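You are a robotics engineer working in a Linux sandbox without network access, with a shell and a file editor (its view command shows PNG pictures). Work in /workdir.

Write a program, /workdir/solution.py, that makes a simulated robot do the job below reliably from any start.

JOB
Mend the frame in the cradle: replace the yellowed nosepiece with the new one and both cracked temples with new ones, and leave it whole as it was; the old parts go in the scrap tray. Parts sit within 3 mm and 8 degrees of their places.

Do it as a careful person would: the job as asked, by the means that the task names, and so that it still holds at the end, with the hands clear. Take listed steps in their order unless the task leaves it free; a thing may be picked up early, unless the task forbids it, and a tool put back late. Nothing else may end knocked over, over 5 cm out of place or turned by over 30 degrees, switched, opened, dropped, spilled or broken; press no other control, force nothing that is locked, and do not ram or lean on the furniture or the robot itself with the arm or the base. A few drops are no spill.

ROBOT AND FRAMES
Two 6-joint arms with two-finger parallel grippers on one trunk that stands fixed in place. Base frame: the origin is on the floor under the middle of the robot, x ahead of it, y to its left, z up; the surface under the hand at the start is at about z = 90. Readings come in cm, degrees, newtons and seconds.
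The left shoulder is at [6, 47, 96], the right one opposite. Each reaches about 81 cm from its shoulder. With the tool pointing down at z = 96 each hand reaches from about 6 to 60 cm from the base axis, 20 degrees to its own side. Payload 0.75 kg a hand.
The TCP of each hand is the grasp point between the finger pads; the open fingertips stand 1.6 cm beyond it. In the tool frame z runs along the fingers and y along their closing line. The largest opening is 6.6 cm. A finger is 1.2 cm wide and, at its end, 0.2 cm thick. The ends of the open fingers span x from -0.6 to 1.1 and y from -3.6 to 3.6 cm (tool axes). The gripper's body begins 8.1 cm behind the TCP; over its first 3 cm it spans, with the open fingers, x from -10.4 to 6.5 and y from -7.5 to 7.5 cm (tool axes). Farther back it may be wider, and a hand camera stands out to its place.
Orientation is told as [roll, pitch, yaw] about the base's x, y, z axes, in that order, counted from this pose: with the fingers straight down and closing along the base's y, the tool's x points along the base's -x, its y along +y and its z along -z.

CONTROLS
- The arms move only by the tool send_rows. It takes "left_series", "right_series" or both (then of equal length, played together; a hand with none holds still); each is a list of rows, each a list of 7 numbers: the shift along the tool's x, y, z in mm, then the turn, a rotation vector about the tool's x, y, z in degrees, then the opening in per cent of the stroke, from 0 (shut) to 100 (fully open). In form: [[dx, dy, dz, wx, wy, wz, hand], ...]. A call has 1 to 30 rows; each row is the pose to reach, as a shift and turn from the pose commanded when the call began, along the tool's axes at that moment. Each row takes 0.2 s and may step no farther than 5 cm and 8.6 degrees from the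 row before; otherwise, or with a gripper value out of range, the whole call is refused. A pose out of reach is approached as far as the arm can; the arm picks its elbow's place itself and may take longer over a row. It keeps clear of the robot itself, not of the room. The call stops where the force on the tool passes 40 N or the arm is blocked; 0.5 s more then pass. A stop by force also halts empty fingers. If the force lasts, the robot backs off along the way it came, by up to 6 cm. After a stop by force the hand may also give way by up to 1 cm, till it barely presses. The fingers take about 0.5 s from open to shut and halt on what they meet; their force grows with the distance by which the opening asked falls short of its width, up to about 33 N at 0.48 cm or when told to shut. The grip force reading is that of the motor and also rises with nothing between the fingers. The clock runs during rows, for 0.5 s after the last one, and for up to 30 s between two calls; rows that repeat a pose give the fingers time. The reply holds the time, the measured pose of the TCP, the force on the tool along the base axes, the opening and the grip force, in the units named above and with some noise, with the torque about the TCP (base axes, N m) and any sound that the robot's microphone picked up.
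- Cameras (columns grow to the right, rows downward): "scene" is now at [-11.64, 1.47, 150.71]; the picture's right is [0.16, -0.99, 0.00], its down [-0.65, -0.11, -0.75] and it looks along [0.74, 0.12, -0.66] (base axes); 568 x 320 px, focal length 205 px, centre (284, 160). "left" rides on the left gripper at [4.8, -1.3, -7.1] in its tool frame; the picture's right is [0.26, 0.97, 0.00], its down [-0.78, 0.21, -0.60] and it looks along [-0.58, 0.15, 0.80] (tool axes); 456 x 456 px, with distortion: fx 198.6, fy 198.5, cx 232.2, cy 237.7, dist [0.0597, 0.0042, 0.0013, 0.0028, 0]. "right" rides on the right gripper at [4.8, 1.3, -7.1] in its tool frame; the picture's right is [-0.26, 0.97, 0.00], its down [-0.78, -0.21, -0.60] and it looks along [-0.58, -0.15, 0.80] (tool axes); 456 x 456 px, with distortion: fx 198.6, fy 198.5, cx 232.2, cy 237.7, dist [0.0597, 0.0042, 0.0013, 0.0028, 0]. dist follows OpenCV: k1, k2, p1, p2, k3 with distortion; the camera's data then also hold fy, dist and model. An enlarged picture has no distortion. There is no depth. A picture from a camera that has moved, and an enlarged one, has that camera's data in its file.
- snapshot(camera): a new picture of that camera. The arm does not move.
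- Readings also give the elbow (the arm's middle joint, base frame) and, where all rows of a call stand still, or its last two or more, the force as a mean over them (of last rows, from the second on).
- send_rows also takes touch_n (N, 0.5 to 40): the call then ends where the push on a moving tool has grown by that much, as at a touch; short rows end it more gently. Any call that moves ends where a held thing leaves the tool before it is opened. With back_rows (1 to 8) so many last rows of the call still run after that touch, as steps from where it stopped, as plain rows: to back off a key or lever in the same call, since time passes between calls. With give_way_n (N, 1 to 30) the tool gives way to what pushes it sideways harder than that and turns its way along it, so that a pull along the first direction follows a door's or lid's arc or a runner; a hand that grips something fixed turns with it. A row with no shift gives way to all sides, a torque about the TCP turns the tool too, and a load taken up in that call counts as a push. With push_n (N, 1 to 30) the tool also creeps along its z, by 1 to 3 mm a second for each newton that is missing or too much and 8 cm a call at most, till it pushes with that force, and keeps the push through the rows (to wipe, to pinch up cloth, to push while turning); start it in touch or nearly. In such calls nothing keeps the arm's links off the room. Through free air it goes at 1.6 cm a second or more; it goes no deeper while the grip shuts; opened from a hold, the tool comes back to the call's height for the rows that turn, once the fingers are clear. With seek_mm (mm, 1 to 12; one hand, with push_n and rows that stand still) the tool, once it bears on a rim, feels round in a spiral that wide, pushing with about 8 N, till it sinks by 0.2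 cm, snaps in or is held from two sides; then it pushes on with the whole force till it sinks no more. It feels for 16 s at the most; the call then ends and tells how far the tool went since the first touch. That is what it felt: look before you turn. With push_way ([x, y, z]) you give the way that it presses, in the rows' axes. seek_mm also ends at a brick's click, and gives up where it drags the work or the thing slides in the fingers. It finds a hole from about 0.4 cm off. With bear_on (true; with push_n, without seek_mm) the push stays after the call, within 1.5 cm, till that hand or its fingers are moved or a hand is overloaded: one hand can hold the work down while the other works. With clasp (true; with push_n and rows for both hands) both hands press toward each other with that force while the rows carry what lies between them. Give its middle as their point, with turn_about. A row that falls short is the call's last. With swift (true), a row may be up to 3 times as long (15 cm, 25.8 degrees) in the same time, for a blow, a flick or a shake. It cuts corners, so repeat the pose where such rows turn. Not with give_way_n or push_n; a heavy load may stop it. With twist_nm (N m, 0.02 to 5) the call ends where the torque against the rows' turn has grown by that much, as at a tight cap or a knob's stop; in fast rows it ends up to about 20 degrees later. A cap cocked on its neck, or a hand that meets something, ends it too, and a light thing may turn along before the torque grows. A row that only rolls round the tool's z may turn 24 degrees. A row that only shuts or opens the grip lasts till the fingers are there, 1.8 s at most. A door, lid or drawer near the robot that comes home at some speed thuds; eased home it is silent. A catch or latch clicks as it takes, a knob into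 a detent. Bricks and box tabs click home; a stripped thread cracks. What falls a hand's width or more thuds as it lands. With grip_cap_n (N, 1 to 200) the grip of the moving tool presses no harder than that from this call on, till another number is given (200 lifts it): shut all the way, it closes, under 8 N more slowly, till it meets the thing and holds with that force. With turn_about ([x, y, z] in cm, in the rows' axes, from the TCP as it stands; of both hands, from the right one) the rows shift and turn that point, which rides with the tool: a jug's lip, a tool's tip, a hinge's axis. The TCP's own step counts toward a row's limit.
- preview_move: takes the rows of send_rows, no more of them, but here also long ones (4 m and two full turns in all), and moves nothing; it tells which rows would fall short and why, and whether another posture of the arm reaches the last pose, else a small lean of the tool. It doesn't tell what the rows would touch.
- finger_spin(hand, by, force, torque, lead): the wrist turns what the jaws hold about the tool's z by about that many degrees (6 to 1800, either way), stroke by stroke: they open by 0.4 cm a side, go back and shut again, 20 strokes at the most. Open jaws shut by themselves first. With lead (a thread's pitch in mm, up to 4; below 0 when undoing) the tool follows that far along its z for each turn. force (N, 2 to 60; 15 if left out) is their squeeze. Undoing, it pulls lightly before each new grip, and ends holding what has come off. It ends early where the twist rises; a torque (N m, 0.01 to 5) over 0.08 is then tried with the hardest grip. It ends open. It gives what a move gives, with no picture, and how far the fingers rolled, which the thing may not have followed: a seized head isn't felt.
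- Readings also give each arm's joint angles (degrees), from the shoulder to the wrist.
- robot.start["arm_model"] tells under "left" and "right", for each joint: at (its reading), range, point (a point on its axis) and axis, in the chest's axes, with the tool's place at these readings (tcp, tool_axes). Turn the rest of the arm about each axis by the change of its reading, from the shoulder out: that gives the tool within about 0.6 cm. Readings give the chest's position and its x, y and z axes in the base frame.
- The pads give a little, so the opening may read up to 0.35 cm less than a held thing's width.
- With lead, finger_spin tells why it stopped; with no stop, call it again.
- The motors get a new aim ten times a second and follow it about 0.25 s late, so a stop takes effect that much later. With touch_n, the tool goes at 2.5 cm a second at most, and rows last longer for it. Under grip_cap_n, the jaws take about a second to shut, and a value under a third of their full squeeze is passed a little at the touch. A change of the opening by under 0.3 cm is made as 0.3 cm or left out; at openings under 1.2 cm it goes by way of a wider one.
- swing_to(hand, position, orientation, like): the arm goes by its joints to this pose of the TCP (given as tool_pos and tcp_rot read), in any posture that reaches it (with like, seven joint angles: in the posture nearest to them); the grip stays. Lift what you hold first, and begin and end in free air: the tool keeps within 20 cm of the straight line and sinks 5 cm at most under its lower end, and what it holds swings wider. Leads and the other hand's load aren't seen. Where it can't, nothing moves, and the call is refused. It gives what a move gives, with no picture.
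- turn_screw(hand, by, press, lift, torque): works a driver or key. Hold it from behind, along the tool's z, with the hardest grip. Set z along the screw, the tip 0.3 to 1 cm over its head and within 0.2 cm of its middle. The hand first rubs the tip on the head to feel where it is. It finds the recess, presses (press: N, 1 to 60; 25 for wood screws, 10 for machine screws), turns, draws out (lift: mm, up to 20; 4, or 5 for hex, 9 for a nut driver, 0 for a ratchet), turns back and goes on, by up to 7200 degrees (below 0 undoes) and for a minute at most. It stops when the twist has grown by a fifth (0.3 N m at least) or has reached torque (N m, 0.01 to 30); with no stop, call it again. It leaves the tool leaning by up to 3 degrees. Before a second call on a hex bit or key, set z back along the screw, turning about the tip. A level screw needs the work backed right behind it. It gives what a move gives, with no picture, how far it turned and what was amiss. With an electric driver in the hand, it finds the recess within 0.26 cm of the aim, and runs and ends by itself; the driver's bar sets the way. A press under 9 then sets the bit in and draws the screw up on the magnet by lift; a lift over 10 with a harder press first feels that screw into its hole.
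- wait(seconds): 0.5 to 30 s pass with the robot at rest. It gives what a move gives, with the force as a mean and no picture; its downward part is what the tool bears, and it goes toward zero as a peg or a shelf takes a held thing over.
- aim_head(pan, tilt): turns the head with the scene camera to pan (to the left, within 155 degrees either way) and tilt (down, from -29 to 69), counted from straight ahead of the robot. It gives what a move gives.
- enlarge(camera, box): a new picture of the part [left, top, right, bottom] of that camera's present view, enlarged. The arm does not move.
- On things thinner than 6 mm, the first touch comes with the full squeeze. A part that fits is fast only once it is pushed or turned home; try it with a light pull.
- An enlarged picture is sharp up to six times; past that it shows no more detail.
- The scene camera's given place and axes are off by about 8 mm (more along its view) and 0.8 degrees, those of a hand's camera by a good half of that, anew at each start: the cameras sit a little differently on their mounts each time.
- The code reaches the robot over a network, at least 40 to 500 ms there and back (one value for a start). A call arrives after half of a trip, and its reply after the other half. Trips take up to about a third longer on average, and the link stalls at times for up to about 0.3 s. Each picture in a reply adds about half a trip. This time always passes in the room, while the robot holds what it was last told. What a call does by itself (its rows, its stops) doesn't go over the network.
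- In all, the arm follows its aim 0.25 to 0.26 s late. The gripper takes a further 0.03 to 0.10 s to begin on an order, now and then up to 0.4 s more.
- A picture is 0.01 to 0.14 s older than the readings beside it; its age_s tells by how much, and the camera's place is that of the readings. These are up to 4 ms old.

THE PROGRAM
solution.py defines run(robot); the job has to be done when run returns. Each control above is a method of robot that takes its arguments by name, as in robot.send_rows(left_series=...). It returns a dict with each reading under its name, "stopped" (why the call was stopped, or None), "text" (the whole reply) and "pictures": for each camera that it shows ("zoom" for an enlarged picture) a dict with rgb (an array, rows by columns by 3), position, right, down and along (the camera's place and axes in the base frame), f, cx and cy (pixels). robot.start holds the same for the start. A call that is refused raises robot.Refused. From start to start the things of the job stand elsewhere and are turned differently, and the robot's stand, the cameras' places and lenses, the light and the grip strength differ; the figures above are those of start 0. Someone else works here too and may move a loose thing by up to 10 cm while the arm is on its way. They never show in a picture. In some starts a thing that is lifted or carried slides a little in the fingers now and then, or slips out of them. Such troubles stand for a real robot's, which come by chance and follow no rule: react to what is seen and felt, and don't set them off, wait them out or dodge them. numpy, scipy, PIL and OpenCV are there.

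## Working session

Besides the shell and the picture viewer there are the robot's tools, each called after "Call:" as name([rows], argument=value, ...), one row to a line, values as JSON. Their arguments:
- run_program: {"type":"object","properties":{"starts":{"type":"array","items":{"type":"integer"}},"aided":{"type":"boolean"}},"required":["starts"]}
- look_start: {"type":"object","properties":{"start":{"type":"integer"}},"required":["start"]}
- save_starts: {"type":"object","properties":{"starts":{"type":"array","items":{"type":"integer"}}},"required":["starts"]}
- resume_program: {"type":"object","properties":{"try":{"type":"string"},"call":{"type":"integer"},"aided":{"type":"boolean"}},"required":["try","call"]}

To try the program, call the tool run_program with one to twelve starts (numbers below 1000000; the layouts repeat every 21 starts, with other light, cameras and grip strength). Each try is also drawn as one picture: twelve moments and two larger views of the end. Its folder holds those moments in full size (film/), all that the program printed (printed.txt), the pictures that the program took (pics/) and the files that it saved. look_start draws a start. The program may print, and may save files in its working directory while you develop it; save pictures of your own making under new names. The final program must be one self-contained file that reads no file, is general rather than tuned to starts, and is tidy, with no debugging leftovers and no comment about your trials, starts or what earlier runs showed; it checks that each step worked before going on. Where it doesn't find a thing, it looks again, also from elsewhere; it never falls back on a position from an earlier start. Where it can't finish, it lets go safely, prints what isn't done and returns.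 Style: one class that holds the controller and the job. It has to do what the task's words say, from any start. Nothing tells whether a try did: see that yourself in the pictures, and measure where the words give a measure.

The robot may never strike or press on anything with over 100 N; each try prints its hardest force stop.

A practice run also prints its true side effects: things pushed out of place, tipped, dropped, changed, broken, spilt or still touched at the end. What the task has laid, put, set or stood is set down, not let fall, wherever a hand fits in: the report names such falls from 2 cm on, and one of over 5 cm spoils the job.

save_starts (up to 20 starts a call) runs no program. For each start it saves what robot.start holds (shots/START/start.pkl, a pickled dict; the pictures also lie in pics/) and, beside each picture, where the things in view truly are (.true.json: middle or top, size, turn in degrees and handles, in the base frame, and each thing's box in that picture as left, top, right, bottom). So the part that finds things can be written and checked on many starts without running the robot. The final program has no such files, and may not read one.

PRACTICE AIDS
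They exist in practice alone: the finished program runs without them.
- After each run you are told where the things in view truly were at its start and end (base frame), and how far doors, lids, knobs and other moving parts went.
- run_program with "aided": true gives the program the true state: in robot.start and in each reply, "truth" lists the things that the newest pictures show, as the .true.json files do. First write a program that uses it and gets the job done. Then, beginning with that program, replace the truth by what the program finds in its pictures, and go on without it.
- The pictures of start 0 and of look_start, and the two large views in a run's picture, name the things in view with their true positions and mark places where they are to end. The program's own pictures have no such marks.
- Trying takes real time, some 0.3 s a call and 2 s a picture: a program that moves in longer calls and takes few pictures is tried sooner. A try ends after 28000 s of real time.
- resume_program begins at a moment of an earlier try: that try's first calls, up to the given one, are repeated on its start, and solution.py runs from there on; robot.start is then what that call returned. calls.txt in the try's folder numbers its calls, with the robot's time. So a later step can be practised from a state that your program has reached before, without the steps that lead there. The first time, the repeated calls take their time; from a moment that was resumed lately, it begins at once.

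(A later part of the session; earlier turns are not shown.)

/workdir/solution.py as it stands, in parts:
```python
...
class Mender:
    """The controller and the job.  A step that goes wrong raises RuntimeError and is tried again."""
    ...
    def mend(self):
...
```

```bash
cd /workdir; cat src/f_plan.py; cat src/b_shapes.py
```

```text
    # ---- choosing poses

    def clear_at(self, arm, poses, opening, near, moves=(2.5 * Z,)):
        """The clearance at poses where the fingertips are meant to come close to the things in near."""
        hand, tips = hand_shape(arm, opening), fingertip_shape(opening)
        gaps = self.free_space(arm, poses, hand + tips, self.room(self.bench, *near), moves)
        good = (gaps > 0) & (put(poses, np.concatenate(tips))[..., 2].min(1) > BENCH + 0.1)
        gaps[good] = np.minimum(gaps[good], 0.7 + self.free_space(arm, poses[good], hand, boxes_of([self.bench, *near])))
        return np.where(good, gaps, -np.inf)

    def merits(self, arm, part, at, which, near):
        """How good each of the chosen grips is with the part at that pose; -inf where it can't be had."""
        poses, merit = at @ part.grips[which], np.full(len(part.grips), -np.inf)
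        near = [Bag(at=at, bulk=part.bulk), *near]
        stood, part.at = part.at, None
        gaps = self.clear_at(arm, poses, part.opening, near)
        good = gaps > 0.3
        gaps[good] = np.minimum(gaps[good], self.clear_at(arm, poses[good] @ STAND_OFF, part.opening, near, ()) - 0.3)
        part.at = stood
        merit[which] = np.where(gaps > 0.3, np.minimum(gaps, 2) - 0.04 * np.maximum(15 - reserve(arm, poses), 0), -np.inf)
        return merit

    def sweep(self, arm, T, part):
        """The boxes that a hand fills while it goes to a part and lifts it."""
        return [box for U in (T, shift(3 * Z) @ T, shift(6 * Z) @ T, T @ STAND_OFF) for box in self.bulk(arm, U, part.opening)]

    def holds(self, arm, part, ways, sweep=None):
        """Ways to press the frame down while a part is pulled, rated, the best first.

        A way is a point on a lens, or in the middle for the nosepiece, and the hand's three angles.
        On the nosepiece the fingers lie flat and reach over its bar, or they would wedge in its wings;
        on a lens they stand on a corner, since it clings to their edge.
        """
        x, y, yaw, tilt, spin = ways
        nose = [other for other in others(self.parts, [part]) if other.seat == "nose" and other.place == "seat"]
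        on_nose = np.abs(y) < 2
        points = np.c_[np.clip(x, -0.4, 0.8), np.clip(y, -4.4, 4.4), 0 * x + LENS_TOP]
        points[on_nose] = put(SEATS["nose"], NOSE_TOP * Z)
        edges = np.array([(-1.9, 0), (1.9, 0), (0, -6.7), (0, 6.7)])        # that the frame would tip over
        lever = ((length(edges) ** 2 - edges @ SEATS[part.seat][:2, 3])
                 / (length(edges) ** 2 - points[:, :2] @ edges.T)).max(1)
        points += on_nose[:, None] * (about(Z, yaw) @ (0.55, 0, -0.1))
        poses = self.frame.at @ tips_on(points, pointing(yaw, tilt, spin))
        gaps, flat = np.full(len(poses), -np.inf), (tilt > 64) & (np.cos(np.radians(spin)) > 0.92)
        for some, near in (~on_nose & (np.abs(poses[:, 2, 0]) > 0.5), []), (on_nose & (tilt > 50) & bool(nose), nose):
            some = some & (lever < 2.5) & (tilt < 71)
            gaps[some] = self.clear_at(arm, poses[some], 0, [self.frame, *near])
        if sweep:
            some = gaps > 0
            gaps[some] = np.minimum(gaps[some], 0.7 * self.free_space(arm, poses[some], self.body(arm, 0), sweep))
        merit = (np.minimum(gaps, 2) + 2 * np.minimum(gaps - 1.1, 0) - lever - 0.008 * tilt - on_nose * np.where(flat, 0.7, 2.5)
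                 - 0.05 * np.maximum(12 - reserve(arm, poses), 0))
        return [Bag(way=ways[:, i], hold=poses[i], lever=lever[i], gap=gaps[i], merit=merit[i])
                for i in best_of(merit, len(merit))]

    def drop_pose(self, arm, part, in_hand, floor=None):
        """The hand's pose that lays the part lowest on a floor, or in the scrap tray, and its height there."""
        floor = self.tray.at @ shift(TRAY_FLOOR * Z) if floor is None else floor
        poses = floor @ part.scrapped @ inv(in_hand)
        body = hand_shape(arm, part.opening) + fingertip_shape(part.opening) + placed(in_hand, part.bulk)
        poses = shift(np.outer(floor[2, 3] + 0.4 - put(poses, np.concatenate(body))[..., 2].min(1), Z)) @ poses
        for lift in 0, 0.7, 1.5:
            T = shift(lift * Z) @ poses
            gaps = self.free_space(arm, T, body, self.room(self.bench, part), (6 * Z,))
            height = put(T @ in_hand, [part.middle])[:, 0, 2] - floor[2, 3]
            cost = np.where(gaps > 1, height - 0.5 * np.minimum(gaps, 2.5), np.inf)
            if cost.min() < np.inf:
                return T[cost.argmin()], height[cost.argmin()]
        return None, np.inf

    def nearest_arm(self, point):
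        return min(self.arms, key=lambda arm: length(arm.shoulder - point))

    def plan_pull(self, part):
        """The grip by which the hand near the tray pulls the part, and where the other one holds the frame."""
        arm, random = self.nearest_arm(self.tray.at[:3, 3]), np.random.default_rng(0)
        merit = self.merits(arm, part, part.at, slice(None), [self.frame]) - part.grip_cost

        def paired(grip, ways):
            holds = self.holds(arm.other, part, np.transpose(ways), self.sweep(arm, part.at @ part.grips[grip], part))
            return [Bag(arm=arm, grip=grip, ways=np.array([hold.way for hold in holds[:15]]),
                        score=merit[grip] + best.merit, **vars(best)) for best in holds[:1]]

        ways = []
        for y in -4, -3.3, -2.4, 0, 2.4, 3.3, 4:
            angles = ((range(-90, 106, 15), range(13, 68, 9), range(0, 360, 30)) if y else
                      (range(-60, 91, 6), range(52, 71, 3), range(-42, 43, 14)))
            holds = self.holds(arm.other, part, grid((0.4,), (y,), *angles))
            ways += [hold.way for hold in holds[:600:1 + min(len(holds), 600) // 120]]
        plans = [plan for grip in best_of(merit, 30 if ways else 0) for plan in paired(grip, ways)]
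        best = Bag(score=-np.inf)
        for plan in sorted(plans, key=lambda plan: -plan.score)[:8]:
            for spread in 1, 0.7, 0.5, 0.3:
                scatter = spread * random.normal(size=(10, *plan.ways.shape)) * (0.3, 0.3, 7, 4, 12)
                plan, = paired(plan.grip, np.vstack([plan.ways, *(plan.ways + scatter)]))
            if plan.gap > 0.55 and plan.score > best.score:
                height = self.drop_pose(arm, part, inv(part.grips[plan.grip]))[1]
                plan.score -= 0.5 * max(height - 1.5, 0) if height < 4 else np.inf
                best = max(best, plan, key=lambda plan: plan.score)
        if best.score == -np.inf:
            raise RuntimeError(f"there is no way to pull the {part.name}")
        return best

    def prospects(self, arm, part):
        """How good each grip is for taking the part to where it belongs."""
        if part.scrap:
            return np.full(len(part.grips), 2.0 if arm is self.nearest_arm(self.tray.at[:3, 3]) else -np.inf)
        merit = self.merits(arm, part, self.seat(part), part.fit_cost < np.inf, [self.frame]) - part.fit_cost
        good = merit > -np.inf
        poses, points = self.seat(part) @ part.grips[good], put(self.frame.at, self.frame.marks)
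        shown = np.min([self.in_sight(arm, shift(up * Z) @ poses, points, boxes_of([self.clutter, *self.parts]), 1).mean(1)
                        for up in (0, 3)], 0)
        merit[good] -= np.where(shown > 0.2, 2 * np.maximum(0.6 - shown, 0), np.inf)
        merit[good] -= 0.12 * np.maximum((11 if part.top else 6) - reserve(arm, shift(2.5 * Z) @ poses), 0)
        return merit

    def free_spots(self, part, rest):
        """Poses in which a part can lie on the bench, well clear of everything."""
        x, y, yaw = grid((-8, 8), range(-12, 13, 4), range(0, 360, 30))
        spots = np.array([lying(part, rest, a, put(self.frame.at, (b, c, 0))) for a, b, c in zip(yaw, x, y)])
        return spots[clearance(solid(part.bulk), spots, solid(self.room(self.bench, part))) > 2]

    def plan_fetch(self, part):
        """Which hand takes the part with which grip, and where it first lays it for a better grip, if it must."""
        picks = [self.merits(arm, part, part.at, slice(None), []) - part.grip_cost for arm in self.arms]
        ends = [self.prospects(arm, part) for arm in self.arms]
        plans = [Bag(arm=arm, grip=i, spot=None, score=pick[i] + end[i])
                 for arm, pick, end in zip(self.arms, picks, ends) for i in best_of(pick + end, 1)]
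        for rest, good_enough in zip(part.rests, (2, -np.inf)):
            if part.place != "bench" or any(plan.score > good_enough for plan in plans):
                break
            for spot in self.free_spots(part, rest):
                onward = max((self.merits(arm, part, spot, best_of(end, 20), []) - part.grip_cost + end).max()
                             for arm, end in zip(self.arms, ends))
                for arm, pick in zip(self.arms, picks):
                    if onward - 1.5 > max([plan.score for plan in plans], default=-np.inf):
                        both = np.minimum(pick, self.merits(arm, part, spot, best_of(pick, 40), []) - part.grip_cost)
                        plans += [Bag(arm=arm, grip=i, spot=spot, score=onward + both[i] - 3.3) for i in best_of(both, 1)]
        return max(plans, key=lambda plan: plan.score, default=Bag(score=-np.inf))

    def ease(self, first, second):
        """How well two spare parts can be fitted in this order."""
        score = self.plan_fetch(first).score
        stood, first.at = first.at, self.seat(first)
        score = min(score, self.plan_fetch(second).score)
        first.at = stood
        return score

    def plan_press(self, part):
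        """The hand, and its pose, that sets the shut fingertips across the top of a part in its socket."""
        pitch, bank, yaw = grid(range(-50, 51, 10), range(-40, 41, 10), (-20, 0, 20, 160, 180, 200))
        poses = part.at @ tips_on((part.top + 0.15) * Z, about(Y, pitch) @ about(X, bank) @ pointing(yaw, 0))
        plans = []
        for arm in self.arms:
            gaps = self.clear_at(arm, poses, 0, [self.frame, part])
            merit = (np.minimum(gaps, 2) - 0.02 * np.abs(pitch) - 0.01 * np.abs(bank) - 0.01 * np.abs((yaw + 90) % 180 - 90)
                     - 0.05 * np.maximum(15 - reserve(arm, shift(2.5 * Z) @ poses), 0)
                     - 0.02 * length(poses[:, :3, 3] - self.hand(arm)[:3, 3]) - 0.002 * np.abs(joints_for(arm, poses) - self.joints(arm)).max(1))
            plans += [(merit[i], arm, poses[i]) for i in best_of(np.where(gaps > 0.5, merit, -np.inf), 1)]
        if not plans:
            raise RuntimeError(f"there is no way to press the {part.name} home")
        return max(plans, key=lambda plan: plan[0])[1:]

    def lookouts(self, arm, T):
        """Poses from which the other hand sees the part go in, across this hand's line of sight."""
        part, other = arm.load, arm.other
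        at = T @ part.in_hand
        yaw, tilt, spin, far = grid(range(-140, 141, 15), range(10, 61, 10), (0, -35, 35, 180), (14, 18, 23, 29))
        aim = 0.6 * put(at, part.middle / 3) + 0.4 * put(self.frame.at, LENS_TOP * Z)
        poses = self.watching(other, aim, pointing(yaw, tilt, spin), far)
        gaps = self.free_space(other, poses, self.body(other), self.room() + self.sweep(arm, T, part))
        poses, gaps = poses[gaps > 1.5], gaps[gaps > 1.5]
        screens = self.bulk(arm, T)[:9]
        frame_seen = self.frame_in_sight(other, poses, screens).mean(1)
        part_seen = self.in_sight(other, poses, put(at, part.near_peg), self.room(self.bench, self.frame) + screens)
        mine, theirs = at[:3, 3] - (T @ arm.camera)[:3, 3], at[:3, 3] - (poses @ other.camera)[:, :3, 3]
        across = length(np.cross(mine / length(mine), theirs / length(theirs)[:, None]))
        return spread_out(poses, np.minimum(frame_seen, 0.7) + part_seen.mean(1) + 0.5 * part_seen[:, 0] + 1.5 * across
                          + 0.1 * np.minimum(gaps, 3.5) - 0.03 * length(theirs), 3)
# ----------------------------------------------------------------------------- the work
# The origin of a thing is on the bench under its middle; that of a part is where its peg begins.

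BENCH, LENS_TOP, NOSE_TOP, TRAY_FLOOR = 90.0, 1.5, 1.12, 0.4
SEATS = {"left": shift((0.8, 6.35, 2.48)), "right": shift((0.8, -6.35, 2.48)), "nose": shift((0.8, 0, 2.29))}
HOLDERS = {"left": shift((4.5, 2.4, 1.6)), "right": shift((4.5, -2.4, 1.6))}
HOLDER_SHAPES = [span(3.65, 5.35, y - 0.5, y + 0.5, 0.8, 3.4) for y in (2.4, -2.4)]
TRAY_INSIDE = span(-9, 9, -5, 5, TRAY_FLOOR, 2)
CRADLE_RIDGES = [(span(-2.7, -2.25, -4.6, 4.6, 1.2, 1.7), -X), (span(2.25, 2.7, -4.6, 4.6, 1.2, 1.7), X),
                 (span(-0.4, 2, 6.95, 7.4, 1.2, 1.7), Y), (span(-0.4, 2, -7.4, -6.95, 1.2, 1.7), -Y)]


def grid(*choices):
    """Every combination of the choices, as one array for each."""
    return np.array(list(product(*choices)), float).T


def both_sides(pieces):
    return pieces + [piece * (1, -1, 1) for piece in pieces]


def thing(name, colour, shape, bulk, marks, yaws, rests=(np.eye(4),), sure=0.5, **more):
    """Something on the bench: its shape is what is seen, its bulk what the arms keep clear of.

    Marks are points to aim cameras at, yaws and rests the ways in which it may lie, and sure is
    the share of its outline that has to match.
    """
    return Bag(name=name, colour=colour, shape=shape, bulk=bulk, marks=np.array(marks, float),
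               yaws=yaws, rests=rests, rest=rests[0], sure=sure, at=None, place=None, handled=False, not_at=[], **more)


def others(things, without):
    return [thing for thing in things if all(thing is not other for other in without)]


def boxes_of(things, kind="bulk"):
    return [box for thing in things if thing.at is not None for box in placed(thing.at, getattr(thing, kind))]


def resting(shape, *turns):
    """The poses in which a shape lies on the bench when turned so."""
    return [pose(R, -(np.concatenate(shape) @ R[2]).min() * Z) for R in turns]


def rim():
    """A lens's rim: a tube along a rounded rectangle, in convex pieces."""
    t, u = np.radians(np.arange(0, 361, 11.25)), np.radians(np.arange(0, 360, 22.5))
    way, half = np.c_[np.cos(t), np.sin(t), 0 * t], np.array([1.9, 2.35, 1])
    line, out = np.sign(way) * np.abs(way) ** 0.56 * half, np.sign(way) * np.abs(way) ** 1.44 / half
    rings = (line + (0, 3.3, 1.44))[:, None] + 0.24 * (
        (out / length(out)[:, None])[:, None] * np.cos(u)[:, None] + np.outer(np.sin(u), Z))
    return [np.r_[a, b] for a, b in zip(rings, rings[1:])]


def slab(half_x, half_y, radius, height):
    """A plate with rounded corners."""
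    x, y, z, t = grid((-1, 1), (-1, 1), (0, height), np.radians(range(0, 91, 15)))
    return np.c_[x * (half_x - radius + radius * np.cos(t)), y * (half_y - radius + radius * np.sin(t)), z]


def spectacle_frame():
    hinge = [span(0.22, 1.38, 5.6, 6.8, 1.2, 1.8, 0.1), span(0.225, 1.375, 5.925, 6.775, 1.7, 2.48)]
    bridge = [span(0.34, 1.26, -1.1, 1.1, 1.2, 1.68, 0.08), span(0.42, 1.18, -0.525, 0.525, 1.6, 2.28)]
    cradle = [span(-3.2, 3.2, -9.8, 9.8, 0, 0.5), span(-3.2, 3.2, -7.8, 7.8, 0, 1.7)]
    marks = [(1.9 * np.cos(a), side * (3.3 + 2.4 * np.sin(a)), 1.7)
             for side in (1, -1) for a in np.radians(range(0, 360, 36))] + [(0.8, 6.9, 1.7), (0.8, -6.9, 1.7)]
    return thing("frame", "blue", both_sides(rim() + hinge) + bridge, cradle + both_sides(hinge[1:]),
                 marks, range(-30, 31, 10), sure=0.4)


def scrap_tray():
    walls = both_sides([span(-9.5, 9.5, 5.1, 5.5, 0, 3.5)])
    walls += [span(x - 0.2, x + 0.2, -5.5, 5.5, 0, 3.5) for x in (-9.3, 9.3)]
    marks = np.c_[grid((-9.5, -3, 3, 9.5), (-5.5, 5.5), (3.5,)).T]
    return thing("scrap tray", "red", [slab(9.5, 5.5, 1, 3.5)], walls, marks, range(-90, 90, 10))


def spares_board():
    bulk = [span(-7, 7, -5, 5, 0, 0.8), span(-4.6, -2.4, -1.1, 1.1, 0.8, 2.2), *HOLDER_SHAPES]
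    marks = np.c_[grid((-7, 0, 7), (-5, 5), (0.8,)).T]
    return thing("spares board", "green", [slab(7, 5, 0.75, 0.8)], bulk, marks, range(-90, 90, 10))


def temple(name, colour, seat):
    """A temple, gripped by the faces or the edges of its shank."""
    def pieces(bevel):
        return [wedge((-0.555, 0.555, -0.21, 0.21, 0), (-0.3, 0.3, -0.21, 0.21, 10.18), bevel),
                block((-1.22, 0, 11.61), (0.86, 0.42, 3.55), bevel, about(Y, -32.5)),
                span(-0.3, 0.3, -0.15, 0.15, -0.61, 0.2, bevel / 2)]

    marks = [(0, 0, z) for z in (-0.6, 1, 2.5, 7, 10)] + [(-2.2, 0, 13.2)]
    height, yaw, skew, tilt, spin = grid((3.5, 4.5, 6, 8), range(0, 360, 90), (0, -12, 12), range(30, 96, 8), (0, 180))
    by_edges = yaw % 180 > 0
    grips = tips_at(np.outer(height, Z), pointing(yaw + skew, tilt, spin), np.where(by_edges, 0.65, 0.85))
    y, way, yaw, slope, roll = grid((-2, 0, 2), (0, 180), (-15, 0, 15), (75, 90, 105), range(0, 360, 30))
    middle = np.array([-0.7, 0, 6.5])
    scrapped = pose(about(Z, way + yaw) @ about(Y, slope) @ about(Z, roll), np.outer(y, Y)) @ shift(-middle)
    return thing(name, colour, pieces(0.08), pieces(0), marks, range(0, 360, 10), resting(pieces(0), about(X, 90), about(X, -90)),
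                 seat=seat, peg=0.6, top=None, near_peg=np.array(marks[:3]), middle=middle, opening=2.2, grips=grips, widths=np.where(by_edges, 0.78, 0.34), scrapped=scrapped,
                 grip_cost=0.03 * height + 0.03 * np.abs(skew) + 0.004 * np.abs(tilt - 65),
                 fit_cost=np.where((skew == 0) & (spin == 0), 0.1 * height + 1.4 * by_edges, np.inf))


def nosepiece(name, colour):
    """A nosepiece, gripped across its wings or from the end of a wing to the back of its bar."""
    def pieces(bevel):
        wing = block((-0.625, 0.754, 0.6), (2.1, 0.45, 1.02), 0.87 * bevel, about(Z, -13))
        return [span(-0.4, 0.4, -0.81, 0.81, 0, 1.12, bevel), *both_sides([wing]),
                span(-0.135, 0.135, -0.29, 0.29, -0.49, 0.1)]

    marks = [(0, 0, -0.5), *np.concatenate(both_sides([np.array([(0.3, 0.7, 1.1), (-1.6, 1, 1.1), (-1.6, 1, 0.1)])]))]
    yaw, tilt, bank, spin = grid((0, 180), (*range(0, 65, 8), 120, 135, 150), (0, -10, 10), (0, 180))
    across = tips_at(np.array([-0.55, 0, 0.6]), about(X, bank) @ pointing(yaw, tilt, spin), 0.35)
    grip_cost, fit_cost = 0.004 * tilt + 0.04 * np.abs(bank), np.where((tilt < 90) & (bank == 0), 0, np.inf)
    side, skew, tilt, bank, spin = grid((1, -1), (0, 13, 24), range(0, 65, 8), (0, -10, 10, 20), (0, 180))
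    along = tips_at(np.c_[0 * side - 0.62, -0.72 * side, 0 * side + 0.6],
                    about(Y, bank) @ pointing(side * (90 + skew), tilt, spin), 0.35)
    grip_cost = np.r_[grip_cost, 0.3 + 0.004 * tilt + 0.025 * np.abs(bank) + 0.01 * np.abs(skew - 10)]
    x, y, yaw, slope, roll = grid((-4, 0, 4), (-2, 0, 2), range(0, 360, 30), (-30, 0, 30), (-40, 0, 40))
    middle = np.array([-0.6, 0, 0.5])
    scrapped = pose(about(Z, yaw) @ about(Y, slope) @ about(X, roll), np.c_[x, y, 0 * x]) @ shift(-middle)
    rests = resting(pieces(0.12), *(about(Y, pitch) @ about(X, roll) for pitch, roll in (
        (-20, 0), (90, 0), (5, 41), (5, -41), (11, 90), (11, -90), (-90, 0), (0, 180))))
    return thing(name, colour, pieces(0.22), pieces(0), marks, range(0, 360, 15), rests,
                 seat="nose", peg=0.5, top=NOSE_TOP, near_peg=np.array(marks), middle=middle, opening=3.2, grips=np.r_[across, along], widths=np.full(len(grip_cost), 1.85), scrapped=scrapped,
                 grip_cost=grip_cost, fit_cost=np.r_[fit_cost, np.full(len(along), np.inf)])
```

```bash
cd /workdir; bash dev/mk.sh <<'E'
def test(robot):
    Mender(robot).mend()
E
python3 -c "import ast;ast.parse(open('solution.py').read())"; tail -4 solution.py; cat src/a_geo.py src/c_vision.py | head -5
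```

```text
Mender.settle = settle
wrap('frame_astray', lambda m, r: log('  astray', m.ncall, r, '%.2f %.2f' % m.astray))
def test(robot):
    Mender(robot).mend()
"""Mend the spectacle frame in the cradle: a new nosepiece and two new temples.

Lengths are in cm, angles in degrees, poses are 4 x 4 matrices.  The motors' readings are
off by centimetres and degrees, so every hand measures its own error against the work with
its camera before it touches anything.
```

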